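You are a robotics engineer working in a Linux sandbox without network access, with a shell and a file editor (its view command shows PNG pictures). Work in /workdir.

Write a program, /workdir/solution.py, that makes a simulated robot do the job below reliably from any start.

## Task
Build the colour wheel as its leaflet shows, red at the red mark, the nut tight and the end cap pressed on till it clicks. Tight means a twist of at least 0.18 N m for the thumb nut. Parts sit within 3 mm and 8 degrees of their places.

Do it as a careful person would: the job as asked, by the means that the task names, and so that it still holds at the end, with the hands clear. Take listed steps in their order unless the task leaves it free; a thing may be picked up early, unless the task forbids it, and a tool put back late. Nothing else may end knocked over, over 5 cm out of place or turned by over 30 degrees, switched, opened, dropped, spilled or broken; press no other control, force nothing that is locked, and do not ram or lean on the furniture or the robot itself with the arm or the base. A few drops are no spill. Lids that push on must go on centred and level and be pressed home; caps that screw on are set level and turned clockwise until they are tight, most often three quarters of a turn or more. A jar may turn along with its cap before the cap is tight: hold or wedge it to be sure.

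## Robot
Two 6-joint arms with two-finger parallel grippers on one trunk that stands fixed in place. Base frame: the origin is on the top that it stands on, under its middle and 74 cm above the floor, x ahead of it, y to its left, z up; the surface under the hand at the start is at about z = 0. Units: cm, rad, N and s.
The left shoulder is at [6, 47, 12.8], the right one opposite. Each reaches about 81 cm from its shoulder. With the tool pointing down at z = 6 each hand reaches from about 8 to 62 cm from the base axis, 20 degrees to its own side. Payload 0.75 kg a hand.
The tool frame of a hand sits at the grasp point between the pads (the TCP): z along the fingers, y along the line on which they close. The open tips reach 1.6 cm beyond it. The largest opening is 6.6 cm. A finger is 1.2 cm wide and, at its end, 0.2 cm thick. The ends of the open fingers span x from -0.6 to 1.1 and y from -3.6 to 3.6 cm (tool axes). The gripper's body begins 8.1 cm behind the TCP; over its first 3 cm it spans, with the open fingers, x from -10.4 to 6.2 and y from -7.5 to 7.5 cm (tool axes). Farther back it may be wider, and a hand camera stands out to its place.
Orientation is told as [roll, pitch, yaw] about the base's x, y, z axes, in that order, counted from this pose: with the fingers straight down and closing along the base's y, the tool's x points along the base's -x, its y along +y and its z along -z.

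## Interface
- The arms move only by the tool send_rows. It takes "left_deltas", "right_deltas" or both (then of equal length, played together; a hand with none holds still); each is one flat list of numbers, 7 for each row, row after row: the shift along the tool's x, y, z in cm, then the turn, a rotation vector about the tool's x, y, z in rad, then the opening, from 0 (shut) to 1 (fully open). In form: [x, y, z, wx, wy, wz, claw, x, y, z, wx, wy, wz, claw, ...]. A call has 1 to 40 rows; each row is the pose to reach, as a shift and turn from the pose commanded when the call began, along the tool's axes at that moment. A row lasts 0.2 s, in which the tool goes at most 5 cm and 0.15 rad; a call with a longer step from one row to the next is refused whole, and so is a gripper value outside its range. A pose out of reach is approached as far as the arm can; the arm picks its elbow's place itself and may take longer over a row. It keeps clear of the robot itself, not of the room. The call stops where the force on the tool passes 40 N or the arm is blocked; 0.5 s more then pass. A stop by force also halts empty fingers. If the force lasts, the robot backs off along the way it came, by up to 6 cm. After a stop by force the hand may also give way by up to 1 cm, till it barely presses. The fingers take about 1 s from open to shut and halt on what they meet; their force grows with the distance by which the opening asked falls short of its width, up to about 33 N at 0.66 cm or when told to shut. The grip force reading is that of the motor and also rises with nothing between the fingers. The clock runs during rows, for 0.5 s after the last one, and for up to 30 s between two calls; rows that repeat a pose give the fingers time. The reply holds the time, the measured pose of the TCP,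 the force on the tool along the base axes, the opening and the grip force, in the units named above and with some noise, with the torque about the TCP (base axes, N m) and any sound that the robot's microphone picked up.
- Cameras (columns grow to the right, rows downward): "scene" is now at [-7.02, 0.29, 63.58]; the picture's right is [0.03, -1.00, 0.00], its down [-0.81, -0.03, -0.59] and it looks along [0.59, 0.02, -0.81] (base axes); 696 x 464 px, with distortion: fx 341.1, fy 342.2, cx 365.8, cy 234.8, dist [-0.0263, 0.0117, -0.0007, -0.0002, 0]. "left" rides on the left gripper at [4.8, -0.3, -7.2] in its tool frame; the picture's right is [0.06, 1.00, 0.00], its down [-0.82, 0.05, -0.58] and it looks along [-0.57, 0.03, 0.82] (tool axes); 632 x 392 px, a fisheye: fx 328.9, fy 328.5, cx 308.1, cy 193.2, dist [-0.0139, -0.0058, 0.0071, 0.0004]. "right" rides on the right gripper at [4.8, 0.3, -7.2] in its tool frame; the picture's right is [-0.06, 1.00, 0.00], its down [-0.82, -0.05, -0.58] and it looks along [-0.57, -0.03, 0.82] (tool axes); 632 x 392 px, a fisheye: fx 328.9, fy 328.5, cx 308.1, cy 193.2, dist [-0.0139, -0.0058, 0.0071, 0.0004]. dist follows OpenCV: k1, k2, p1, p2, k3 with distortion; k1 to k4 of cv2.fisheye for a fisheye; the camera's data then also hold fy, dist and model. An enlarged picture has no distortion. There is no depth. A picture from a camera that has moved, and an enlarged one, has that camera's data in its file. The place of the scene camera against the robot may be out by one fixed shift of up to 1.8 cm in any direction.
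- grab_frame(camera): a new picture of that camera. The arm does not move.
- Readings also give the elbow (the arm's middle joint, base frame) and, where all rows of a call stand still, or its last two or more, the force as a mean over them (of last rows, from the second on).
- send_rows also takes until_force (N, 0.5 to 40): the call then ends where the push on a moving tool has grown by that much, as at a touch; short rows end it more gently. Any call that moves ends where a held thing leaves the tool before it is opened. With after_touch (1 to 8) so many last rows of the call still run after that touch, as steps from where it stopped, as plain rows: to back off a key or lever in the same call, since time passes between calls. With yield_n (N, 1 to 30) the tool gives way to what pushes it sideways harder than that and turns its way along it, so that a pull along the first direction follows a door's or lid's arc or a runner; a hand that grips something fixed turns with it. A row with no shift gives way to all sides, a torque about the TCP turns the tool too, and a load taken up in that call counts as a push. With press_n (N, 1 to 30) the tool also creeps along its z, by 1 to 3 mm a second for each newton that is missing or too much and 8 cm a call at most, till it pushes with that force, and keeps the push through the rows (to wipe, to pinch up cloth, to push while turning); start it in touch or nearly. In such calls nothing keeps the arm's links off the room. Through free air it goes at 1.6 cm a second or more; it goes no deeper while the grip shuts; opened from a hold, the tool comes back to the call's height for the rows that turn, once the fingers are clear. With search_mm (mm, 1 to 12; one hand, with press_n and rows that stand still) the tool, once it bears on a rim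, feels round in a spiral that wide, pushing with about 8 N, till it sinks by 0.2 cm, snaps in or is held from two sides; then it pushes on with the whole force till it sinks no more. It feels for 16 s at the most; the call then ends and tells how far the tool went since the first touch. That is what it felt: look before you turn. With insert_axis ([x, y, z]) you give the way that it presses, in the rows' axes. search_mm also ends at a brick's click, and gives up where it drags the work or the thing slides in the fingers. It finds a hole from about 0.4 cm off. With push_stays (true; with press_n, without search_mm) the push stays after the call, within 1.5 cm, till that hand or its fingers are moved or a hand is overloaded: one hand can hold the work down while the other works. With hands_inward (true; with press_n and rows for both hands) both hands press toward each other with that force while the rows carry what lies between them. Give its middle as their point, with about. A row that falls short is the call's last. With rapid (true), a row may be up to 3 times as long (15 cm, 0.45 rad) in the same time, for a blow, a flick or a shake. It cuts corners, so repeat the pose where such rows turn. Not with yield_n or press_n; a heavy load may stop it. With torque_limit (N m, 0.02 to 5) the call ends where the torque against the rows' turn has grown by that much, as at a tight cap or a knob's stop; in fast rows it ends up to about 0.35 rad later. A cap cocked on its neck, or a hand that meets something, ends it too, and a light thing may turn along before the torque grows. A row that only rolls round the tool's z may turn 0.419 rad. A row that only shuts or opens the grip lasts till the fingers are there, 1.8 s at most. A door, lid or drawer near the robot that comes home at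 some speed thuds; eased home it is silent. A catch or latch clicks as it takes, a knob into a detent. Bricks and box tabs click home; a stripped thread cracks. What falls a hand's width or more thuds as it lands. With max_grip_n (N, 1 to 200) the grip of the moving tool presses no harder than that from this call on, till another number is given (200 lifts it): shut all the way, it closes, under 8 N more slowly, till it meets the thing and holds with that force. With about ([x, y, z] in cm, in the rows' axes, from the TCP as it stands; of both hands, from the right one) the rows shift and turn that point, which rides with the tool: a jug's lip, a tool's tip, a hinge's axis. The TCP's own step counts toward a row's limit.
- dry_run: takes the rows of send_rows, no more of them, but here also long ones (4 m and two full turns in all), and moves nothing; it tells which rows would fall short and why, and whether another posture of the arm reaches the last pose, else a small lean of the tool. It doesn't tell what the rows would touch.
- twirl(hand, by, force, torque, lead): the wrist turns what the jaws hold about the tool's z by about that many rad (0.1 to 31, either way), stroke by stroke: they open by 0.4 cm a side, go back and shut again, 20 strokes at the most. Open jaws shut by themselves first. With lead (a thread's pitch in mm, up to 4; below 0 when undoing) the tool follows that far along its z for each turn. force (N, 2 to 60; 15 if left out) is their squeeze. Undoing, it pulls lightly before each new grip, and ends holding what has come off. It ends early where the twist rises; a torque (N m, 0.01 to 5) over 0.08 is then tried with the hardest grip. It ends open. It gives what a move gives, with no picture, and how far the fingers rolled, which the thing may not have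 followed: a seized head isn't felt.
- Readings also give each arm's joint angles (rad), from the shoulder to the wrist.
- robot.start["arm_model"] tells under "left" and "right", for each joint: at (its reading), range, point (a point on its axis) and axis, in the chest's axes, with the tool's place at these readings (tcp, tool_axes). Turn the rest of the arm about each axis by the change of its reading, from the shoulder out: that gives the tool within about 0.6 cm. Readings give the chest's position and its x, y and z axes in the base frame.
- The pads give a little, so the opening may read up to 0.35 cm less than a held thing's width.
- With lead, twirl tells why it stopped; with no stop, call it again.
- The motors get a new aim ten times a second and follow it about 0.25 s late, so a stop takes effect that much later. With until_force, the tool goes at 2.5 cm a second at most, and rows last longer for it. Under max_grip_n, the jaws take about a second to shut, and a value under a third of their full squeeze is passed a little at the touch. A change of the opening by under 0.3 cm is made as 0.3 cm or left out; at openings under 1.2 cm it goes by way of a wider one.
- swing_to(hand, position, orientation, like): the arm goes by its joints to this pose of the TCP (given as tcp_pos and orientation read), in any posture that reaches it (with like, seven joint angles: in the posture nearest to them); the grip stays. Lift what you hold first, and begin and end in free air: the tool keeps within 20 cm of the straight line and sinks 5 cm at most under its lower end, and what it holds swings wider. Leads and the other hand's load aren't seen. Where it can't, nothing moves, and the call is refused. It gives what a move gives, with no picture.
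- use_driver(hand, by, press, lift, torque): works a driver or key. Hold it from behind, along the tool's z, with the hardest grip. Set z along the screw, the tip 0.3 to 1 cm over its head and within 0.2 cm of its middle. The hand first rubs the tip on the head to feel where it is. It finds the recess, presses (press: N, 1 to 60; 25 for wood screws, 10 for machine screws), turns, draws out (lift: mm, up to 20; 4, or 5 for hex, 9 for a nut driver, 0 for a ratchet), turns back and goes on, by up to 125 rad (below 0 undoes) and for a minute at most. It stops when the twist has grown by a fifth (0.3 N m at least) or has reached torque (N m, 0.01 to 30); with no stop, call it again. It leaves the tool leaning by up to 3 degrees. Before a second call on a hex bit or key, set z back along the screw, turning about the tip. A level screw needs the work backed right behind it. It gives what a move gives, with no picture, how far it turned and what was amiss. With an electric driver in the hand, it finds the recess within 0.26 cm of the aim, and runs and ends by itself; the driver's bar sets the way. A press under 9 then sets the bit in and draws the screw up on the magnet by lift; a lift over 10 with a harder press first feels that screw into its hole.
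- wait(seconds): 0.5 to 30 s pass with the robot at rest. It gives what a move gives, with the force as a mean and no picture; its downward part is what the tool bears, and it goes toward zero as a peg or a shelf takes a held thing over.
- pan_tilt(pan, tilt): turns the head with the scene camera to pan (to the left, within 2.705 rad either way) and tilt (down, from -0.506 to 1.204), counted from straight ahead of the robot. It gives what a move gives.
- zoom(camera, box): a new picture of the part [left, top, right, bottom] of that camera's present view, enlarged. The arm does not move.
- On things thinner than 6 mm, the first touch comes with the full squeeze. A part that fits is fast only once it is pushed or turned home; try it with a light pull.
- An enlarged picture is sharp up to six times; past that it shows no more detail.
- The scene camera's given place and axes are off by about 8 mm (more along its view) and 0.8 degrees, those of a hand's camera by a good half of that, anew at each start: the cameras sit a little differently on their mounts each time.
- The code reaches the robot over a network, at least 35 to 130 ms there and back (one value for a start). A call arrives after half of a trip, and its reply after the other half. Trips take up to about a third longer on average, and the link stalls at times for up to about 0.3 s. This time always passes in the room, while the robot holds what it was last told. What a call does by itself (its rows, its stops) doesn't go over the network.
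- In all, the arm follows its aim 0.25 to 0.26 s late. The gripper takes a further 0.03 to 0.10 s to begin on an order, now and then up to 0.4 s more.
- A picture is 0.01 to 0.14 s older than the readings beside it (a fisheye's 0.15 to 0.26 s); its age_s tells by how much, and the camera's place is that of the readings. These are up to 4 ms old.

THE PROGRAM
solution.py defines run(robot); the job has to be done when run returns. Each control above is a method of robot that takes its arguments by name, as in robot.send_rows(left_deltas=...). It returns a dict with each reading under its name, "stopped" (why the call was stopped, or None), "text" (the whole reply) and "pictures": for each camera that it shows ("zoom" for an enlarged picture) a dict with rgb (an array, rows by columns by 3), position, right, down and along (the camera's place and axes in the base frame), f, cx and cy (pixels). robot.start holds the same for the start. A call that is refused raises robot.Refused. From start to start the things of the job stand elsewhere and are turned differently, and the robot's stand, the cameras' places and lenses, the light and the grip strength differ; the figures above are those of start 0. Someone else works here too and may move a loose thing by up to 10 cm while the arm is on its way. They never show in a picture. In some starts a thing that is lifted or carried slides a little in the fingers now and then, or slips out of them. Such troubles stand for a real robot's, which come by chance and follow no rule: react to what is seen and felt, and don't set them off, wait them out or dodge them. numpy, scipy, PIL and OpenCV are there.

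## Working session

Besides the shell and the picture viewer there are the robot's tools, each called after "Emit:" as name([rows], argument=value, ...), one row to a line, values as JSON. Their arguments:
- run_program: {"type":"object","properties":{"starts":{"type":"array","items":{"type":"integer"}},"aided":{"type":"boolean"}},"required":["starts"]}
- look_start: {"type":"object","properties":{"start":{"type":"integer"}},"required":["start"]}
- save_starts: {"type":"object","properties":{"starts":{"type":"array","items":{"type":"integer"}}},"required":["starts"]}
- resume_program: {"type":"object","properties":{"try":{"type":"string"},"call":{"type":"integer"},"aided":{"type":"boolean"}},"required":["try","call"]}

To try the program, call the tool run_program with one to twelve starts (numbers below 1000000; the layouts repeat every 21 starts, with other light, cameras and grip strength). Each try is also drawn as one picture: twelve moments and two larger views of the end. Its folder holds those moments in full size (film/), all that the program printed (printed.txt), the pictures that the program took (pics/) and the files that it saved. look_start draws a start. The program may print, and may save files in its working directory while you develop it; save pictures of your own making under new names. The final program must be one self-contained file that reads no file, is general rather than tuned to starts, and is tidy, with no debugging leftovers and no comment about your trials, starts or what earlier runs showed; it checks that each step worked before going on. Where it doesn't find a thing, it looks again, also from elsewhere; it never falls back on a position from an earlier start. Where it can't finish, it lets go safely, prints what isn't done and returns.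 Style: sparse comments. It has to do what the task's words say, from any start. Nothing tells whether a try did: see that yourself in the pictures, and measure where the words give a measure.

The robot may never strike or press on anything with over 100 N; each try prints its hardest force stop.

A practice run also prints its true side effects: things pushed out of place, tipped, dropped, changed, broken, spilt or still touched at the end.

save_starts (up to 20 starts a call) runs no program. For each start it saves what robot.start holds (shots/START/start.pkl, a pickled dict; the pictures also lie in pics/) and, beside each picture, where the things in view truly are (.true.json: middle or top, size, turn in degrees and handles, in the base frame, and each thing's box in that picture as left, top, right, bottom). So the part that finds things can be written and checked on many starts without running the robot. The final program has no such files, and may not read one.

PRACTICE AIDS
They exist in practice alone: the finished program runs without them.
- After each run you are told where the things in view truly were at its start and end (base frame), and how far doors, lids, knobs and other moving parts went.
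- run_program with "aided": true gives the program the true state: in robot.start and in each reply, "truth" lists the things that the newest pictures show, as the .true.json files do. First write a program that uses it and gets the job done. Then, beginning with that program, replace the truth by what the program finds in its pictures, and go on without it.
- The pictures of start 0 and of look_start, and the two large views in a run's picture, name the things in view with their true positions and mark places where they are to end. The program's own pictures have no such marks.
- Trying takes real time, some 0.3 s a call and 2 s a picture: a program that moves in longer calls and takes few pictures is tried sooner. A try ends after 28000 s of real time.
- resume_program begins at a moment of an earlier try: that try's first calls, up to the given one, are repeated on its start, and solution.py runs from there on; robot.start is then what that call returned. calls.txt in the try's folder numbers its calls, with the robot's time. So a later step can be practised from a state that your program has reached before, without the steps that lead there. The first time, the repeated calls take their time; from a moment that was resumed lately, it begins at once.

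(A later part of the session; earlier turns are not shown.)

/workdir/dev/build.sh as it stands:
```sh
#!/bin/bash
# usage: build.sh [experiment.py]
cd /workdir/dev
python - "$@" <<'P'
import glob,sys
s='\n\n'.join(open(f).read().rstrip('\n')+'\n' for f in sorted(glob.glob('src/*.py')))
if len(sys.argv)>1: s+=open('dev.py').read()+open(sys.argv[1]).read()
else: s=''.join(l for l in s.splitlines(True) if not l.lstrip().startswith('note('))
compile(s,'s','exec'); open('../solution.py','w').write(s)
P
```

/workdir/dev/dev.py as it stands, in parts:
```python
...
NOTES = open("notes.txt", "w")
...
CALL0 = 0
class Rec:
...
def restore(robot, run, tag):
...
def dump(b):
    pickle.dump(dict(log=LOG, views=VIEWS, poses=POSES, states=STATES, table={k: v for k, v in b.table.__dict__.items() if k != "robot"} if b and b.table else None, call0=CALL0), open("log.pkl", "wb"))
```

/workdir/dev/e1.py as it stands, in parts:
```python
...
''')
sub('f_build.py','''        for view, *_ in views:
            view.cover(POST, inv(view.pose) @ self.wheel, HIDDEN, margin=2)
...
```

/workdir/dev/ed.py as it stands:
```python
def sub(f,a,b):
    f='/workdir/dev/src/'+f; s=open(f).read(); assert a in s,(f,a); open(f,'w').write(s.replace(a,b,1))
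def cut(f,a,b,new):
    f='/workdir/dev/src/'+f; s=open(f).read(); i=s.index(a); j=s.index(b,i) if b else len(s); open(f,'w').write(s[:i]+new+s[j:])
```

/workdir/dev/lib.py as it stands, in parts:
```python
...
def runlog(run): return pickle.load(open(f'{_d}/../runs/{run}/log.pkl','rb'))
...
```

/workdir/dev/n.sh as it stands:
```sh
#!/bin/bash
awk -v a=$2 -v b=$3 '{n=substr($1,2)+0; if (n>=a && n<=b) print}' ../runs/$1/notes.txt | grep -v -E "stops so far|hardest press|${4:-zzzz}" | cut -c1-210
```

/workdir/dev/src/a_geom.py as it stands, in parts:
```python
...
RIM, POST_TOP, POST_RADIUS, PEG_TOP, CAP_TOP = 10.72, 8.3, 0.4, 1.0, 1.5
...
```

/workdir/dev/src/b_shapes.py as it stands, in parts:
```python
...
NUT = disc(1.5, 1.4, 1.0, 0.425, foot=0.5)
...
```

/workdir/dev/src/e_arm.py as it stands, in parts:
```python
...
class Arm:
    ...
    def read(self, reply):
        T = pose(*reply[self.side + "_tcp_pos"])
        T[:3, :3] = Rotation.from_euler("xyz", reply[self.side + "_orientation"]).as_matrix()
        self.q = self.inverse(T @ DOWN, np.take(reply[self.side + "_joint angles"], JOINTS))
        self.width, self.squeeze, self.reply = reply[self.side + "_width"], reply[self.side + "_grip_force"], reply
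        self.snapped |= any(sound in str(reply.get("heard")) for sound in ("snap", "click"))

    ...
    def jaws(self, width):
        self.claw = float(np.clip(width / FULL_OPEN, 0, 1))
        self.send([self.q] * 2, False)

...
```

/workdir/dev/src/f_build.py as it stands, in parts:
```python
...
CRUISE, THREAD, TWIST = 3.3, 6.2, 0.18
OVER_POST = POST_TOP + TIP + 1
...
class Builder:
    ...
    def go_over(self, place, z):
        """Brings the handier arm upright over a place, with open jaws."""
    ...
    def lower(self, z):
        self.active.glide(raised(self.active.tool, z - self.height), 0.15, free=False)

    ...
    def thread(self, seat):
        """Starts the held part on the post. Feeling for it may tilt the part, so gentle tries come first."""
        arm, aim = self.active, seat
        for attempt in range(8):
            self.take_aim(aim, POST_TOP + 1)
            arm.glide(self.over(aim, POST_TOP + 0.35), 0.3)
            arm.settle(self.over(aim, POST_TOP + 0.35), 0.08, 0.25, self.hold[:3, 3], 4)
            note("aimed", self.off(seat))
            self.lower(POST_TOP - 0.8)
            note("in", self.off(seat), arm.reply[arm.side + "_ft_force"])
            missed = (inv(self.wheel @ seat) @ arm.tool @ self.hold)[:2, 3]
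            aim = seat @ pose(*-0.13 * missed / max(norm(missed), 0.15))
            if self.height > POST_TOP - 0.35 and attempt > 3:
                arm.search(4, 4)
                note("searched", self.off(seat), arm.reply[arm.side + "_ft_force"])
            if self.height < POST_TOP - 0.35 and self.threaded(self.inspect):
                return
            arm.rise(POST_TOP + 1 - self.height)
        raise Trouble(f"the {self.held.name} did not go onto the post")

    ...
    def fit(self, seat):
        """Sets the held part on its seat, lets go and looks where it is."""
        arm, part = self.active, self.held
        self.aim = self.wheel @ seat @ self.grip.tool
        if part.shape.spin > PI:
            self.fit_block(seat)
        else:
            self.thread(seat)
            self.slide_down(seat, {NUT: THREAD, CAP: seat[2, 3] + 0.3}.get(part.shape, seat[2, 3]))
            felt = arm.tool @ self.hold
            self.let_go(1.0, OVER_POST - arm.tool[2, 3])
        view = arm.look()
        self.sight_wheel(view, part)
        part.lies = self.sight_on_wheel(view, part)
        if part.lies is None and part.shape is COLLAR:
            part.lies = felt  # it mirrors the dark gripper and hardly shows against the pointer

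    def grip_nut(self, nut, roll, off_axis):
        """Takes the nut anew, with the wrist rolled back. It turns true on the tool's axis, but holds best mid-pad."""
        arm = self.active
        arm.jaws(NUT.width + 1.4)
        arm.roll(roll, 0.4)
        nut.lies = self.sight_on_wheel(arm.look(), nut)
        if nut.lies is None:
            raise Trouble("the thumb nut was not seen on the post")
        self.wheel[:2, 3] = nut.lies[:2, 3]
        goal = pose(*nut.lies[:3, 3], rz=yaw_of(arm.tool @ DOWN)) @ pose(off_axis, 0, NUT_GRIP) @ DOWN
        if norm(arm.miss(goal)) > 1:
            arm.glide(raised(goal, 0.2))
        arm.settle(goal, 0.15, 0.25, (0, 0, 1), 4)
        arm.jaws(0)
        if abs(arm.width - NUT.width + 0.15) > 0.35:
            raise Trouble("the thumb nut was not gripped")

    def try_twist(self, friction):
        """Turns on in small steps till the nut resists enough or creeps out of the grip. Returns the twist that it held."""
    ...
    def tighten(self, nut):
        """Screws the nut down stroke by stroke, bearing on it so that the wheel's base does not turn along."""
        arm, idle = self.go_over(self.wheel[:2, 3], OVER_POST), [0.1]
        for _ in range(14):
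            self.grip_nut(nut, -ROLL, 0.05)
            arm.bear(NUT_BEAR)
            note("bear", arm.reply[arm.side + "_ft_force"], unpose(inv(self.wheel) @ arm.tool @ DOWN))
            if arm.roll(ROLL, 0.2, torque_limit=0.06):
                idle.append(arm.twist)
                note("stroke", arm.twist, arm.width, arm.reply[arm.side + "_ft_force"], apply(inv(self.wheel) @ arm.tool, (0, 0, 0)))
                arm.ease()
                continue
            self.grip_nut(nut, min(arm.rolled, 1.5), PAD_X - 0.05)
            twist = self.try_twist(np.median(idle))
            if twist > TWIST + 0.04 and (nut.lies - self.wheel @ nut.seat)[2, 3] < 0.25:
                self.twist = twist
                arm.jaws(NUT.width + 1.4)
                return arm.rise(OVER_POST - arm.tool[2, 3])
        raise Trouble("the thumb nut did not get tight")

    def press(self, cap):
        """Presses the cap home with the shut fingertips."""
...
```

```bash
cd /workdir/dev; export OMP_NUM_THREADS=1 OPENBLAS_NUM_THREADS=1; python - <<'P'
from lib import *
d=runlog('037_start37')
for c in range(1152,1168):
    n,k,r=d['log'][c-1-d['call0']]
    if n=='send_rows': print(c,r['t'],r['right_tcp_pos'],r['right_ft_force'],r['right_width'],r['right_grip_force'],r.get('heard'),len(k['right_deltas'])//7,np.round(k['right_deltas'][-7:],2))
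    else: print(c,n)
P
grep -h -B3 -A8 "heard: snap" ../runs/02[456]*/notes.txt ../runs/031*/notes.txt | grep -E "on wheel end|pressed|heard" | cut -c1-110 | head -90
```

```text
1152 2145.7 [32.64, -5.42, 11.81] [1.1, 0.4, 4.5] 1.4 19.4 None 9 [ 0.3   0.1   2.39 -0.    0.02 -0.01  0.  ]
1153 grab_frame
1154 grab_frame
1155 2148.4 [32.57, -5.43, 11.65] [0.5, 0.3, 1.4] 2.5 0.1 snap 2 [-0.   -0.    0.   -0.    0.   -0.    0.38]
1156 2149.8 [32.65, -5.42, 13.32] [0.8, 0.8, -4.2] 2.5 0.2 None 4 [-0.68 -0.15 -3.25  0.   -0.03  0.01  0.38]
1157 grab_frame
1158 dry_run
1159 2152.2 [32.84, -5.29, 14.23] [-4.5, -7.5, -2.7] 6.59 0.1 None 4 [-0.2   0.23  0.34  0.02  0.13 -0.03  1.  ]
1160 grab_frame
1161 2154.8 [32.79, -5.24, 14.2] [-3.0, -2.4, -0.4] 0.0 15.1 None 2 [ 0.  0.  0. -0. -0. -0.  0.]
1162 2156.0 [32.67, -5.13, 13.92] [0.2, 1.3, 3.1] 0.0 14.6 None 3 [ 0.15  0.3   0.8  -0.01  0.01 -0.    0.  ]
1163 2157.8 [32.73, -5.02, 13.16] [3.3, 4.4, 8.3] 0.0 14.7 None 6 [ 0.01  0.05  0.92 -0.   -0.   -0.    0.  ]
1164 2159.6 [32.72, -5.02, 13.16] [-1.7, -4.2, 14.6] 0.0 15.2 None 6 [ 0.15  0.13  1.28 -0.    0.03 -0.    0.  ]
1165 2161.4 [32.72, -5.01, 13.16] [-4.2, -7.3, 2.4] 0.0 15.0 None 6 [-0.24 -0.07 -1.4   0.   -0.03  0.    0.  ]
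1166 2162.6 [32.67, -4.89, 14.73] [-0.6, -0.3, -3.9] 0.0 15.1 None 3 [-0.2  -0.16 -3.24  0.   -0.03  0.    0.  ]
1167 2164.4 [32.69, -4.89, 14.89] [-0.6, -3.0, -3.1] 6.59 0.1 None 2 [-0. -0.  0.  0. -0.  0.  1.]
#680 on wheel end cap [-0.04 -0.02  0.24 -0.1   0.03  0.02] 0.94 0.62
#684 TEXT heard: snap
#684 pressed [ 0.05 -0.03 -0.02 -0.13  0.19 -0.08] [-1.6, -0.9, 11.9] 0.0
#688 on wheel end cap [-0.04 -0.06  0.07 -0.43 -0.09  0.02] 0.97 0.65
#862 TEXT heard: snap
#865 on wheel end cap [-0.04  0.08  0.12  0.63 -0.12  0.  ] 0.93 0.85
#870 on wheel end cap [-0.05  0.01  0.15 -0.77  0.07  0.03] 0.97 0.86
#700 TEXT heard: snap
#700 pressed [-0.   -0.04  0.02 -0.3   0.21  0.21] [-2.8, -0.5, 10.8] 0.0
#704 on wheel end cap [ 0.02 -0.01  0.09 -0.55 -0.06  0.02] 0.94 0.77
#759 TEXT heard: snap
#759 pressed [ 0.14  0.   -0.05 -0.19  0.35 -0.09] [-3.7, -4.2, 8.6] 0.0
#763 on wheel end cap [-0.04 -0.01  0.11 -0.58 -0.   -0.01] 0.97 0.77
#680 TEXT heard: snap
#680 pressed [-0.17 -0.07 -0.07 -0.15 -0.2   0.29] [-3.4, -4.0, 12.4] 0.0
#684 on wheel end cap [-0.02 -0.    0.06 -0.57 -0.2  -0.02] 0.99 0.93
#654 TEXT heard: snap
#654 pressed [ 0.11 -0.07 -0.05 -0.3  -0.35  0.13] [-1.7, -4.0, 14.2] 0.0
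#658 on wheel end cap [-0.03 -0.01  0.1  -0.47 -0.21 -0.01] 0.94 0.33
#658 on wheel end cap [-0.04 -0.03  0.15 -0.38 -0.26 -0.01] 0.94 0.32
#753 TEXT heard: snap
#753 pressed [-0.15 -0.04 -0.04 -0.14  0.18  0.12] [-1.5, -0.9, 10.6] 0.0
#757 on wheel end cap [ 0.03  0.   -0.   -0.43 -0.06 -0.02] 0.97 0.9
#768 TEXT heard: snap
#768 pressed [ 0.    0.01 -0.05 -0.66 -0.51  0.07] [-0.4, -0.2, 14.4] 0.0
#772 on wheel end cap [-0.01  0.02  0.01 -0.42 -0.11 -0.02] 0.9 0.8
#748 TEXT heard: snap
#748 pressed [ 0.09 -0.15 -0.04  0.01  0.01  0.11] [0.0, -1.3, 13.7] 0.0
#752 on wheel end cap [-0.02 -0.01  0.05 -0.38 -0.04 -0.  ] 0.93 0.89
#703 on wheel end cap [-0.04 -0.03  0.11 -0.4   0.01 -0.02] 0.96 0.82
#707 TEXT heard: snap
#707 pressed [-0.03 -0.14  0.06  0.05  0.31 -0.11] [1.9, 2.4, 14.5] 0.0
#711 on wheel end cap [-0.07  0.01  0.05 -0.43 -0.23  0.01] 0.93 0.7
#686 TEXT heard: snap
#689 on wheel end cap [-0.04  0.06  0.19  0.68  0.08  0.01] 0.97 0.87
#694 on wheel end cap [-0.01 -0.06  0.13 -0.38  0.01  0.01] 0.93 0.93
#851 TEXT heard: snap
#851 pressed [-0.26 -0.08 -0.04 -0.1   0.39 -0.11] [0.4, 2.4, 16.9] 0.0
#855 on wheel end cap [ 0.02 -0.01  0.02 -0.59 -0.14 -0.  ] 0.86 0.7
#855 on wheel end cap [ 0.01 -0.03  0.09 -0.44 -0.23  0.  ] 0.86 0.68
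#646 TEXT heard: snap
#646 pressed [ 0.11 -0.13 -0.01  0.66  0.38 -0.11] [-2.2, -1.6, 12.6] 0.0
#650 on wheel end cap [-0.04 -0.03  0.09 -0.45 -0.06  0.01] 0.93 0.77
#707 TEXT heard: snap
#710 on wheel end cap [-0.    0.1   0.15  0.36  0.52 -0.  ] 0.95 0.75
#715 on wheel end cap [-0.01 -0.01  0.14 -0.46  0.09  0.02] 0.92 0.79
#677 TEXT heard: snap
#679 on wheel end cap [-0.11  0.06  0.27  0.42 -0.1  -0.02] 0.95 0.9
#684 on wheel end cap [-0.09 -0.03  0.28 -0.47 -0.11 -0.02] 0.96 0.85
#712 on wheel end cap [-0.05 -0.02  0.25 -0.12  0.18 -0.02] 0.93 0.77
#716 TEXT heard: snap
#716 pressed [-0.01 -0.09  0.    0.09  0.18 -0.1 ] [-1.1, 0.7, 14.3] 0.0
#720 on wheel end cap [-0.03 -0.02  0.12 -0.17  0.08  0.01] 0.9 0.77
#583 TEXT heard: snap
#586 on wheel end cap [-0.06  0.01  0.13 -0.43  0.18  0.  ] 0.88 0.73
#589 on wheel end cap [-0.04  0.01  0.11 -0.5   0.02 -0.01] 0.96 0.74
#679 TEXT heard: snap
#679 pressed [-0.22  0.07 -0.04 -0.36 -0.01  0.51] [-0.9, -4.4, 13.1] 0.0
#683 on wheel end cap [-0.02  0.01  0.13 -0.42  0.    0.  ] 0.99 0.81
```

```bash
cd /workdir/dev; cat > x2.py <<'P'
def run(robot):
    global CALL0
    b = restore(Rec(robot), "032_start37", 15); CALL0 = 1157
    for a in b.arms: a.read(robot.start); a.slack = 0 * a.slack; a.claw = 1.0; a.snapped = False
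    b.active = b.arms[0]; p = b.parts[16]
    try:
        b.press(p)
    except Exception:
        traceback.print_exc(file=NOTES)
    dump(b); NOTES.flush()
P
./build.sh x2.py
```

```text
(no output)
```

Emit:
resume_program(try="037_start37", call=1157)

```text
start 37: the program ran to its end; ended at 2174 s after 17 calls; force stops 0; side effects: none; picture: runs/038_start37/film.png
truly, at the start (base frame, cm): red colour block middle [13.0, -9.2, 0.8], turned -173.0 degrees; orange colour block middle [34.4, -43.5, 1.7], turned -7.0 degrees; yellow colour block middle [19.5, 11.9, 1.4], turned 158.0 degrees; green colour block middle [49.2, 25.0, 1.7], turned 89.0 degrees; teal colour block middle [33.5, -28.7, 1.7], turned -82.0 degrees; blue colour block middle [20.0, 24.2, 1.5], turned 97.0 degrees; purple colour block middle [14.5, -21.7, 0.8], turned -156.0 degrees; pink colour block middle [33.5, 31.3, 1.7], turned -95.0 degrees; white shade block middle [41.9, 17.3, 2.3], turned -96.0 degrees; grey shade block middle [48.2, -45.9, 2.3], turned -146.0 degrees; black shade block middle [45.5, 37.2, 2.3], turned 179.0 degrees; brown shade block middle [41.9, -26.7, 2.3], turned -83.0 degrees; wooden hub middle [47.8, 13.1, 2.8], turned -177.0 degrees; pointer middle [49.2, -4.7, 1.3], turned -87.0 degrees; steel collar middle [43.0, 10.0, 1.3], turned 43.0 degrees; thumb nut middle [49.7, -22.1, 1.6], turned 96.0 degrees
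truly, at the end (base frame, cm): red colour block middle [39.6, -5.8, 3.5], turned -91.0 degrees; orange colour block middle [37.4, -10.9, 3.5], turned -136.0 degrees; yellow colour block middle [32.3, -13.0, 3.5], turned 179.0 degrees; green colour block middle [27.2, -10.7, 3.5], turned 134.0 degrees; teal colour block middle [25.2, -5.6, 3.5], turned 89.0 degrees; blue colour block middle [27.3, -0.5, 3.5], turned 44.0 degrees; purple colour block middle [32.5, 1.5, 3.5], turned -1.0 degrees; pink colour block middle [37.6, -0.7, 3.5], turned -46.0 degrees; white shade block middle [35.9, -5.8, 4.1], turned -91.0 degrees; grey shade block middle [32.4, -9.1, 4.1], turned 179.0 degrees; black shade block middle [29.0, -5.7, 4.1], turned 89.0 degrees; brown shade block middle [32.5, -2.3, 4.1], turned -1.0 degrees; wooden hub middle [32.4, -5.7, 4.6], turned 155.0 degrees; pointer middle [32.4, -5.8, 6.9], turned 179.0 degrees; steel collar middle [32.4, -5.7, 7.7], turned 26.0 degrees; thumb nut middle [32.4, -5.7, 8.8], turned 42.0 degrees
```

```bash
cd /workdir/dev; ./n.sh 038_start37 974 1230 "miss|way|CIRCLE|wheel \[" | head -30; ls ../runs/038_start37; tail -5 ../runs/038_start37/printed.txt | cut -c1-300
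```

```text
#1160 on wheel end cap [ 0.04 -0.03  0.14 -0.18 -0.16  0.06] 0.95 0.86
#1167 pressed [-0.17  0.1  -0.15 -0.48 -0.54  0.03] [0.6, -1.7, 14.0] 0.0
#1168 pressed [-0.17  0.1  -0.15 -0.6  -0.6   0.15] [3.6, 4.6, 25.0] 0.0
#1169 pressed [-0.16  0.09 -0.14 -0.6  -0.49  0.14] [-2.1, -5.9, 24.0] 0.0
#1170 pressed [-0.15  0.09 -0.14 -0.65 -0.72  0.16] [3.9, 3.7, 36.3] 0.0
#1174 on wheel end cap [ 0.03 -0.06  0.14 -0.28  0.05  0.02] 0.93 0.93
calls.txt
film
film.png
log.pkl
notes.txt
pics
printed.txt
solution.py
```

```bash
cd /workdir/dev; grep -H " tight " ../runs/02[456]*/notes.txt ../runs/03[12]*/notes.txt | cut -c9-150
```

```text
024_start17/notes.txt:#648 tight [-0.06  0.08  0.15 13.18 12.61 21.2 ] 5.41 [0.1  0.15 0.11 0.08 0.06 0.07 0.1 ]
024_start2/notes.txt:#840 tight [0.23 0.28 0.33] 5.42 [0.1  0.13 0.13 0.13 0.16 0.14 0.15]
024_start6/notes.txt:#666 tight [-0.05  0.21  0.36] 5.41 [0.1  0.14 0.1  0.12 0.11 0.1  0.1 ]
024_start9/notes.txt:#722 tight [ 0.08 -0.2  -0.14 -0.01  0.11  0.23  0.23  0.22  0.19 -0.02 -0.07  0.02 -0.02 -0.01] 5.39 [0.1  0.15 0.13 0.1
025_start10/notes.txt:#640 tight [np.float64(0.0), np.float64(0.09), np.float64(-0.1), np.float64(-0.03), np.float64(0.04), np.float64(0.08), 
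025_start11/notes.txt:#615 tight [np.float64(0.0), np.float64(0.24), np.float64(0.28)] 0.11 [-0.03 -0.    0.01]
025_start12/notes.txt:#717 tight [np.float64(0.0), np.float64(0.32), np.float64(0.26)] 0.12 [ 0.07 -0.09 -0.  ]
025_start15/notes.txt:#715 tight [np.float64(0.0), np.float64(0.24), np.float64(0.33)] 0.09 [-0.   -0.03  0.01]
025_start23/notes.txt:#709 tight [np.float64(0.0), np.float64(0.23), np.float64(0.22), np.float64(0.04), np.float64(0.06)] 0.1 [ 0.27 -0.36 -0
026_start14/notes.txt:#672 tight [0.0, -0.08, 0.03, 0.32, 0.39] 0.12 [0.09 0.03 0.07]
026_start18/notes.txt:#660 tight [0.0, 0.15, 0.04, 0.05, -0.24, -0.07, 0.13, 0.32, 0.45] 0.11 [ 0.15 -0.1   0.31]
026_start19/notes.txt:#814 tight [0.0, 0.08, 0.04, -0.04, -0.15, 0.16, 0.3, 0.44] 0.12 [0.03 0.07 0.18]
026_start8/notes.txt:#605 tight [0.0, 0.07, -0.03, -0.13, 0.01, 0.26, 0.33] 0.11 [ 0.17 -0.05  0.16]
031_start22/notes.txt:#684 tight [0.0, 0.21, 0.23, 0.41] 0.11 [ 0.05  0.07 -0.01]
031_start24/notes.txt:#650 tight [0.0, -0.1, 0.18, 0.32, 0.3] 0.1 [0.01 0.04 0.13]
031_start28/notes.txt:#680 tight [0.0, 0.27, 0.42] 0.13 [0.03 0.03 0.01]
031_start34/notes.txt:#559 tight [0.0, -0.13, -0.08, 0.37] 0.11 [0.02 0.07 0.1 ]
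031_start40/notes.txt:#644 tight [0.0, -0.07, -0.12, 0.13, 0.27, 0.39] 0.12 [0.02 0.06 0.11]
032_start37/notes.txt:#699 tight [0.0, 0.31, 0.18, 0.17, 0.23, 0.04, 0.02] 0.11 [ 0.3  -0.49  0.06]
```

```bash
cd /workdir/dev; cat > /tmp/e.py <<'P'
from ed import *
sub('f_build.py','''            self.lower(POST_TOP - 0.8)
''','''            self.lower(POST_TOP - 0.5)
            if POST_TOP - 0.35 < self.height < POST_TOP - 0.15:
                self.lower(POST_TOP - 0.65)
''')
sub('f_build.py','CAP: seat[2, 3] + 0.3}','CAP: POST_TOP - 0.4}')
sub('f_build.py','''        arm, idle = self.go_over(self.wheel[:2, 3], OVER_POST), [0.1]
        for _ in range(14):''','''        arm, idle, twists = self.go_over(self.wheel[:2, 3], OVER_POST), [0.1], []
        for _ in range(16):''')
cut('f_build.py','            twist = self.try_twist(np.median(idle))','                arm.jaws(NUT.width + 1.4)\n                return','''            twists.append(self.try_twist(np.median(idle)))
            self.twist, margin = max(twists), 0.08 if len(twists) < 3 else 0.04
            if self.twist > TWIST + margin and (nut.lies - self.wheel @ nut.seat)[2, 3] < 0.25:
''')
P
PYTHONPATH=$PYTHONPATH:. python /tmp/e.py; ./build.sh x1.py; cp -r src src_039
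```

```text
(no output)
```

Emit:
run_program(starts=[42,46,47,55,58,50])

```text
start 42: the program ran to its end; ended at 1311 s after 774 calls; force stops 0; side effects: none; picture: runs/039_start42/film.png
truly, at the start (base frame, cm): red colour block middle [21.7, -15.4, 1.7], turned -22.0 degrees; orange colour block middle [34.1, -38.0, 1.7], turned -107.0 degrees; yellow colour block middle [14.7, 8.2, 0.8], turned -122.0 degrees; green colour block middle [36.3, 23.0, 1.7], turned -90.0 degrees; teal colour block middle [33.5, -23.7, 1.7], turned -82.0 degrees; blue colour block middle [17.9, 36.0, 1.2], turned -56.0 degrees; purple colour block middle [21.0, -32.5, 1.7], turned 53.0 degrees; pink colour block middle [48.9, 34.6, 1.7], turned -9.0 degrees; white shade block middle [41.9, 22.3, 2.3], turned -96.0 degrees; grey shade block middle [43.4, -39.1, 2.3], turned 50.0 degrees; black shade block middle [35.2, 41.2, 2.3], turned 90.0 degrees; brown shade block middle [41.1, -17.3, 2.3], turned -84.0 degrees; wooden hub middle [48.7, 14.8, 2.8], turned -90.0 degrees; pointer middle [49.0, 2.5, 1.3], turned 96.0 degrees; steel collar middle [46.8, -12.3, 1.3], turned -180.0 degrees; thumb nut middle [49.7, -20.2, 1.6], turned -90.0 degrees
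truly, at the end (base frame, cm): red colour block middle [40.0, -0.7, 3.5], turned -91.0 degrees; orange colour block middle [37.8, -5.8, 3.5], turned -136.0 degrees; yellow colour block middle [32.7, -7.8, 3.5], turned 180.0 degrees; green colour block middle [27.6, -5.6, 3.5], turned 134.0 degrees; teal colour block middle [25.6, -0.5, 3.5], turned 89.0 degrees; blue colour block middle [27.7, 4.6, 3.5], turned 45.0 degrees; purple colour block middle [32.9, 6.6, 3.5], turned -1.0 degrees; pink colour block middle [37.9, 4.5, 3.5], turned -45.0 degrees; white shade block middle [36.2, -0.6, 4.1], turned -91.0 degrees; grey shade block middle [32.7, -4.1, 4.1], turned 179.0 degrees; black shade block middle [29.4, -0.5, 4.1], turned 89.0 degrees; brown shade block middle [32.8, 2.9, 4.1], turned -1.0 degrees; wooden hub middle [32.8, -0.5, 4.6], turned 44.0 degrees; pointer middle [32.8, -0.6, 6.9], turned -180.0 degrees; steel collar middle [32.8, -0.5, 7.7], turned 75.0 degrees; thumb nut middle [32.8, -0.6, 8.8], turned 135.0 degrees
Trying again: the blue block is not where it was

start 46: the program ran to its end; ended at 1249 s after 710 calls; force stops 0; side effects: none; picture: runs/039_start46/film.png
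truly, at the start (base frame, cm): red colour block middle [17.8, -16.3, 1.2], turned -37.0 degrees; orange colour block middle [33.5, -35.7, 1.7], turned -100.0 degrees; yellow colour block middle [23.2, 18.7, 1.7], turned 153.0 degrees; green colour block middle [48.0, 39.6, 1.7], turned 88.0 degrees; teal colour block middle [33.5, -23.7, 1.7], turned -82.0 degrees; blue colour block middle [25.5, 36.3, 1.7], turned -84.0 degrees; purple colour block middle [22.7, -32.9, 1.7], turned 108.0 degrees; pink colour block middle [33.7, 23.5, 1.7], turned 142.0 degrees; white shade block middle [41.9, 22.3, 2.3], turned -96.0 degrees; grey shade block middle [45.7, -34.6, 2.3], turned 99.0 degrees; black shade block middle [41.4, 35.3, 2.3], turned -86.0 degrees; brown shade block middle [41.9, -21.7, 2.3], turned -83.0 degrees; wooden hub middle [51.5, 21.2, 2.8], turned -178.0 degrees; pointer middle [48.0, 9.3, 1.3], turned -107.0 degrees; steel collar middle [48.7, -10.5, 1.3], turned -124.0 degrees; thumb nut middle [51.3, -19.7, 1.6], turned -90.0 degrees
truly, at the end (base frame, cm): red colour block middle [39.5, -0.1, 3.5], turned -90.0 degrees; orange colour block middle [37.4, -5.3, 3.5], turned -135.0 degrees; yellow colour block middle [32.3, -7.4, 3.5], turned -180.0 degrees; green colour block middle [27.2, -5.3, 3.5], turned 135.0 degrees; teal colour block middle [25.1, -0.2, 3.5], turned 90.0 degrees; blue colour block middle [27.2, 4.9, 3.5], turned 45.0 degrees; purple colour block middle [32.2, 7.0, 3.5], turned 0.0 degrees; pink colour block middle [37.4, 4.9, 3.5], turned -45.0 degrees; white shade block middle [35.7, -0.1, 4.1], turned -90.0 degrees; grey shade block middle [32.3, -3.6, 4.1], turned -180.0 degrees; black shade block middle [28.9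, -0.2, 4.1], turned 90.0 degrees; brown shade block middle [32.3, 3.2, 4.1], turned 0.0 degrees; wooden hub middle [32.3, -0.1, 4.6], turned -43.0 degrees; pointer middle [32.3, -0.2, 6.9], turned 1.0 degrees; steel collar middle [32.3, -0.2, 7.7], turned 130.0 degrees; thumb nut middle [32.3, -0.2, 8.8], turned 124.0 degrees

start 47: the program ran to its end; ended at 1257 s after 708 calls; force stops 0; side effects: none; picture: runs/039_start47/film.png
truly, at the start (base frame, cm): red colour block middle [18.9, -22.2, 1.3], turned -139.0 degrees; orange colour block middle [49.3, -44.6, 1.7], turned -176.0 degrees; yellow colour block middle [17.3, 11.7, 1.2], turned -38.0 degrees; green colour block middle [33.3, 21.2, 1.7], turned -45.0 degrees; teal colour block middle [33.5, -28.7, 1.7], turned -82.0 degrees; blue colour block middle [17.8, 31.0, 1.2], turned -60.0 degrees; purple colour block middle [26.7, -38.8, 1.7], turned 178.0 degrees; pink colour block middle [33.5, 31.3, 1.7], turned -95.0 degrees; white shade block middle [46.6, 12.4, 2.3], turned 157.0 degrees; grey shade block middle [48.4, -37.0, 2.3], turned 46.0 degrees; black shade block middle [47.1, 27.2, 2.3], turned 148.0 degrees; brown shade block middle [41.9, -26.7, 2.3], turned -83.0 degrees; wooden hub middle [34.3, 9.7, 2.8], turned 93.0 degrees; pointer middle [47.2, -0.3, 1.3], turned 91.0 degrees; steel collar middle [45.5, -18.4, 1.3], turned 41.0 degrees; thumb nut middle [51.4, -26.8, 1.6], turned 136.0 degrees
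truly, at the end (base frame, cm): red colour block middle [39.4, -5.2, 3.5], turned -91.0 degrees; orange colour block middle [37.2, -10.2, 3.5], turned -136.0 degrees; yellow colour block middle [32.0, -12.3, 3.5], turned 180.0 degrees; green colour block middle [26.9, -10.2, 3.5], turned 135.0 degrees; teal colour block middle [24.9, -5.0, 3.5], turned 89.0 degrees; blue colour block middle [27.1, 0.0, 3.5], turned 44.0 degrees; purple colour block middle [32.2, 2.1, 3.5], turned 0.0 degrees; pink colour block middle [37.3, 0.0, 3.5], turned -44.0 degrees; white shade block middle [35.6, -5.1, 4.1], turned -91.0 degrees; grey shade block middle [32.0, -8.5, 4.1], turned -180.0 degrees; black shade block middle [28.7, -5.0, 4.1], turned 89.0 degrees; brown shade block middle [32.1, -1.6, 4.1], turned -1.0 degrees; wooden hub middle [32.1, -5.0, 4.6], turned 90.0 degrees; pointer middle [32.1, -5.1, 6.9], turned -1.0 degrees; steel collar middle [32.1, -5.1, 7.7], turned 24.0 degrees; thumb nut middle [32.1, -5.1, 8.8], turned 79.0 degrees

start 55: the program ran to its end; ended at 1364 s after 800 calls; force stops 1, the hardest at 47 N; side effects: none; picture: runs/039_start55/film.png
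truly, at the start (base frame, cm): red colour block middle [18.2, -21.3, 1.2], turned -19.0 degrees; orange colour block middle [38.2, -40.4, 1.7], turned -30.0 degrees; yellow colour block middle [18.1, 26.4, 1.3], turned 3.0 degrees; green colour block middle [33.1, 27.9, 1.7], turned -5.0 degrees; teal colour block middle [33.4, -27.6, 1.7], turned 28.0 degrees; blue colour block middle [19.2, 34.5, 1.4], turned -56.0 degrees; purple colour block middle [21.5, -30.4, 1.7], turned -165.0 degrees; pink colour block middle [34.3, 41.2, 1.7], turned -35.0 degrees; white shade block middle [41.9, 22.3, 2.3], turned -96.0 degrees; grey shade block middle [49.0, -39.5, 2.3], turned -129.0 degrees; black shade block middle [43.5, 33.5, 2.3], turned -72.0 degrees; brown shade block middle [44.2, -21.0, 2.3], turned 28.0 degrees; wooden hub middle [35.0, 16.0, 2.8], turned 118.0 degrees; pointer middle [49.9, 3.1, 1.3], turned 84.0 degrees; steel collar middle [34.6, -17.0, 1.3], turned 155.0 degrees; thumb nut middle [40.8, -14.0, 1.6], turned -29.0 degrees
truly, at the end (base frame, cm): red colour block middle [39.6, -0.1, 3.5], turned -90.0 degrees; orange colour block middle [37.4, -5.2, 3.5], turned -135.0 degrees; yellow colour block middle [32.3, -7.3, 3.5], turned 180.0 degrees; green colour block middle [27.2, -5.1, 3.5], turned 134.0 degrees; teal colour block middle [25.2, 0.0, 3.5], turned 90.0 degrees; blue colour block middle [27.3, 5.1, 3.5], turned 46.0 degrees; purple colour block middle [32.4, 7.2, 3.5], turned 0.0 degrees; pink colour block middle [37.5, 5.1, 3.5], turned -45.0 degrees; white shade block middle [35.8, -0.1, 4.1], turned -90.0 degrees; grey shade block middle [32.4, -3.5, 4.1], turned -180.0 degrees; black shade block middle [28.9, 0.0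, 4.1], turned 89.0 degrees; brown shade block middle [32.4, 3.4, 4.1], turned 0.0 degrees; wooden hub middle [32.3, 0.0, 4.6], turned 144.0 degrees; pointer middle [32.3, 0.0, 6.9], turned 180.0 degrees; steel collar middle [32.3, -0.1, 7.7], turned 110.0 degrees; thumb nut middle [32.4, 0.0, 8.8], turned -108.0 degrees
Trying again: a part slipped out of the right hand
Trying again: a part slipped out of the right hand
Trying again: the hub slid in the fingers

start 58: the program ran to its end; ended at 1294 s after 767 calls; force stops 0; side effects: none; picture: runs/039_start58/film.png
truly, at the start (base frame, cm): red colour block middle [13.0, -9.2, 0.8], turned -173.0 degrees; orange colour block middle [34.4, -43.5, 1.7], turned -7.0 degrees; yellow colour block middle [19.5, 11.9, 1.4], turned 158.0 degrees; green colour block middle [49.2, 25.0, 1.7], turned 89.0 degrees; teal colour block middle [33.5, -28.7, 1.7], turned -82.0 degrees; blue colour block middle [20.0, 24.2, 1.5], turned 97.0 degrees; purple colour block middle [14.5, -21.7, 0.8], turned -156.0 degrees; pink colour block middle [33.5, 31.3, 1.7], turned -95.0 degrees; white shade block middle [41.9, 17.3, 2.3], turned -96.0 degrees; grey shade block middle [48.2, -45.9, 2.3], turned -146.0 degrees; black shade block middle [45.5, 37.2, 2.3], turned 179.0 degrees; brown shade block middle [41.9, -26.7, 2.3], turned -83.0 degrees; wooden hub middle [47.8, 13.1, 2.8], turned -177.0 degrees; pointer middle [49.2, -4.7, 1.3], turned -87.0 degrees; steel collar middle [43.0, 10.0, 1.3], turned 43.0 degrees; thumb nut middle [49.7, -22.1, 1.6], turned 96.0 degrees
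truly, at the end (base frame, cm): red colour block middle [39.6, -5.0, 3.5], turned -90.0 degrees; orange colour block middle [37.5, -10.1, 3.5], turned -135.0 degrees; yellow colour block middle [32.3, -12.2, 3.5], turned 180.0 degrees; green colour block middle [27.2, -10.1, 3.5], turned 135.0 degrees; teal colour block middle [25.1, -4.9, 3.5], turned 90.0 degrees; blue colour block middle [27.2, 0.1, 3.5], turned 45.0 degrees; purple colour block middle [32.4, 2.3, 3.5], turned 0.0 degrees; pink colour block middle [37.5, 0.1, 3.5], turned -45.0 degrees; white shade block middle [35.8, -5.0, 4.1], turned -90.0 degrees; grey shade block middle [32.4, -8.4, 4.1], turned -179.0 degrees; black shade block middle [28.9, -5.0, 4.1], turned 90.0 degrees; brown shade block middle [32.4, -1.5, 4.1], turned 0.0 degrees; wooden hub middle [32.4, -4.9, 4.6], turned 120.0 degrees; pointer middle [32.4, -5.0, 6.9], turned 179.0 degrees; steel collar middle [32.4, -5.0, 7.7], turned 138.0 degrees; thumb nut middle [32.4, -5.0, 8.8], turned 24.0 degrees

start 50: the program ran to its end; ended at 1180 s after 678 calls; force stops 0; side effects: none; picture: runs/039_start50/film.png
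truly, at the start (base frame, cm): red colour block middle [21.2, -31.5, 1.7], turned -66.0 degrees; orange colour block middle [33.5, -40.7, 1.7], turned -100.0 degrees; yellow colour block middle [18.9, 22.4, 1.4], turned 2.0 degrees; green colour block middle [33.5, 19.3, 1.7], turned -80.0 degrees; teal colour block middle [33.5, -28.7, 1.7], turned -82.0 degrees; blue colour block middle [19.5, 30.1, 1.4], turned 10.0 degrees; purple colour block middle [21.8, -39.7, 1.7], turned 171.0 degrees; pink colour block middle [33.6, 32.7, 1.7], turned -11.0 degrees; white shade block middle [43.5, 11.3, 2.3], turned -83.0 degrees; grey shade block middle [44.3, -36.7, 2.3], turned -67.0 degrees; black shade block middle [48.5, 33.9, 2.3], turned -151.0 degrees; brown shade block middle [41.9, -26.7, 2.3], turned -83.0 degrees; wooden hub middle [48.7, 9.8, 2.8], turned -90.0 degrees; pointer middle [49.2, -4.7, 1.3], turned -87.0 degrees; steel collar middle [49.1, -16.8, 1.3], turned -97.0 degrees; thumb nut middle [51.0, -27.0, 1.6], turned 155.0 degrees
truly, at the end (base frame, cm): red colour block middle [39.5, -4.4, 3.5], turned -90.0 degrees; orange colour block middle [37.4, -9.5, 3.5], turned -135.0 degrees; yellow colour block middle [32.3, -11.6, 3.5], turned 180.0 degrees; green colour block middle [27.2, -9.5, 3.5], turned 135.0 degrees; teal colour block middle [25.0, -4.4, 3.5], turned 90.0 degrees; blue colour block middle [27.2, 0.8, 3.5], turned 45.0 degrees; purple colour block middle [32.3, 2.9, 3.5], turned 0.0 degrees; pink colour block middle [37.5, 0.7, 3.5], turned -46.0 degrees; white shade block middle [35.8, -4.4, 4.1], turned -91.0 degrees; grey shade block middle [32.3, -7.8, 4.1], turned 179.0 degrees; black shade block middle [28.9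, -4.4, 4.1], turned 90.0 degrees; brown shade block middle [32.3, -0.9, 4.1], turned 0.0 degrees; wooden hub middle [32.3, -4.4, 4.6], turned -94.0 degrees; pointer middle [32.4, -4.4, 6.9], turned -180.0 degrees; steel collar middle [32.3, -4.4, 7.7], turned -124.0 degrees; thumb nut middle [32.3, -4.4, 8.8], turned 99.0 degrees
```

```bash
cd /workdir/dev; ls; ls ../runs | tail -12; cat r.sh; cat build.sh; wc -l src/*
```

```text
base0.py
build.sh
c1.py
c2.py
cap1.py
cap2.py
cap3.py
cap4.py
cap5.py
cap6.py
cap7.py
dev.py
drop.py
e.py
e1.py
e2.py
e3.py
e4.py
ed.py
el.py
f1.py
f2.py
g0.py
j1.py
j2.py
j3.py
j4.py
j5.py
k0.py
k1.py
k2.py
lib.py
m1.py
m2.py
m3.py
m4.py
m5.py
m6.py
m7.py
m8.py
m9.py
meas.txt
mont.py
n.sh
nut.py
nut2.py
p1.py
p2.py
p3.py
peck.py
q1.py
q2.py
q3.py
r.sh
s1.py
s2.py
scene_T.pkl
slips.py
src
src_019
src_020
src_025
src_026
src_031
src_039
st.py
st2.py
st3.py
t.py
t1.py
tip.py
v.py
v2.py
vv.py
w1.py
w2.py
x1.py
x2.py
x3.py
x4.py
033_start37
034_start37
035_start37
036_start37
037_start37
038_start37
039_start42
039_start46
039_start47
039_start50
039_start55
039_start58
#!/bin/bash
for d in "$@"; do echo "== $d"; grep -E "TROUBLE|STOP|refused|tight|pressed|heard|Error|None [0-9.-]+$" $d/notes.txt | grep -v -E "it sank|torque grew" | cut -c1-170; echo "searches: $(grep -c 'first touch' $d/notes.txt)"; done
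#!/bin/bash
# usage: build.sh [experiment.py]
cd /workdir/dev
python - "$@" <<'P'
import glob,sys
s='\n\n'.join(open(f).read().rstrip('\n')+'\n' for f in sorted(glob.glob('src/*.py')))
if len(sys.argv)>1: s+=open('dev.py').read()+open(sys.argv[1]).read()
else: s=''.join(l for l in s.splitlines(True) if not l.lstrip().startswith('note('))
compile(s,'s','exec'); open('../solution.py','w').write(s)
P
  100 src/a_geom.py
  166 src/b_shapes.py
  132 src/b_zparts.py
  171 src/c_view.py
  190 src/d_find.py
   58 src/d_table.py
  281 src/e_arm.py
  823 src/f_build.py
   14 src/g_run.py
 1935 total
```

```bash
cd /workdir/dev; ./r.sh ../runs/039*
```

```text
== ../runs/039_start42
#209 TROUBLE the blue block is not where it was
#684 tight [0.0, 0.22, 0.2, 0.13, 0.06, -0.01, -0.09, -0.09, 0.18, 0.24, 0.17, 0.2, 0.18, 0.14] 0.11 [ 0.2  -0.54  0.2 ]
#708 tight [0.0, 0.24, 0.22, 0.21, 0.2, 0.13, 0.01] 0.11 [ 1.31 -0.38  0.56]
#732 tight [0.0, 0.31, 0.25, 0.26, 0.19, 0.13, -0.06] 0.11 [ 1.28 -0.38  0.27]
#768 TEXT heard: snap
#768 pressed [ 0.05 -0.06 -0.04  0.19 -0.04 -0.08] [-4.1, -5.6, 11.3] 0.0
searches: 4
== ../runs/039_start46
#660 tight [0.0, 0.29, 0.32] 0.1 [0.01 0.02 0.03]
#704 TEXT heard: snap
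#704 pressed [ 0.08  0.07 -0.02  0.05  0.04  0.32] [-3.1, 6.9, 14.5] 0.0
searches: 5
== ../runs/039_start47
#599 tight [0.0, 0.21, 0.19, 0.15, 0.2, 0.12, -0.02, 0.0] 0.13 [ 0.38 -0.45  0.15]
#628 tight [0.0, 0.08, 0.07, -0.01, -0.03, -0.1, 0.24, 0.26, 0.22, 0.21, 0.2] 0.13 [ 0.58 -0.26  0.26]
#655 tight [0.0, 0.13, 0.05, 0.04, -0.07, -0.03, 0.14, 0.29, 0.27, 0.22, 0.14, 0.01, -0.02] 0.13 [-0.57  0.1   0.27]
#702 TEXT heard: snap
#702 pressed [-0.06 -0.08 -0.05  0.21  0.01 -0.16] [-0.1, -2.1, 13.2] 0.0
searches: 3
== ../runs/039_start50
#378 STOP stopped in row 2 (left hand): the force on the tool changed by as much as was asked; the commanded pose now lies on the row's line, as far along as the tool got
#622 tight [0.0, 0.08, -0.01, -0.07, -0.24, 0.16, 0.32, 0.38] 0.11 [0.01 0.13 0.24]
#672 TEXT heard: snap
#672 pressed [-0.19 -0.1   0.02  0.26  0.37 -0.17] [0.4, 1.3, 16.7] 0.0
searches: 5
== ../runs/039_start55
#166 STOP stopped in row 4 (right hand): the held thing left the tool; the commanded pose is now the measured one
#166 TROUBLE a part slipped out of the right hand
#331 STOP stopped in row 13 (right hand): the held thing left the tool; the commanded pose is now the measured one
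#331 TROUBLE a part slipped out of the right hand
#439 TROUBLE the hub slid in the fingers
#497 STOP stopped in row 1 (left hand): the force on the tool passed its limit at 47 N (the readings are from after the stop); the commanded pose is now the measured one
#751 tight [0.0, -0.08, 0.18, 0.31, 0.37] 0.11 [0.06 0.02 0.12]
#794 TEXT heard: snap
#794 pressed [-0.06  0.03  0.03  0.38 -0.26 -0.07] [3.1, -7.1, 16.7] 0.0
searches: 3
== ../runs/039_start58
#684 tight [0.0, -0.14, -0.01, 0.27, 0.34] 0.11 [0.05 0.01 0.1 ]
#761 TEXT heard: snap
#761 pressed [-0.01 -0.09 -0.03 -0.2   0.12  0.03] [-2.2, -4.4, 12.9] 0.0
searches: 1
```

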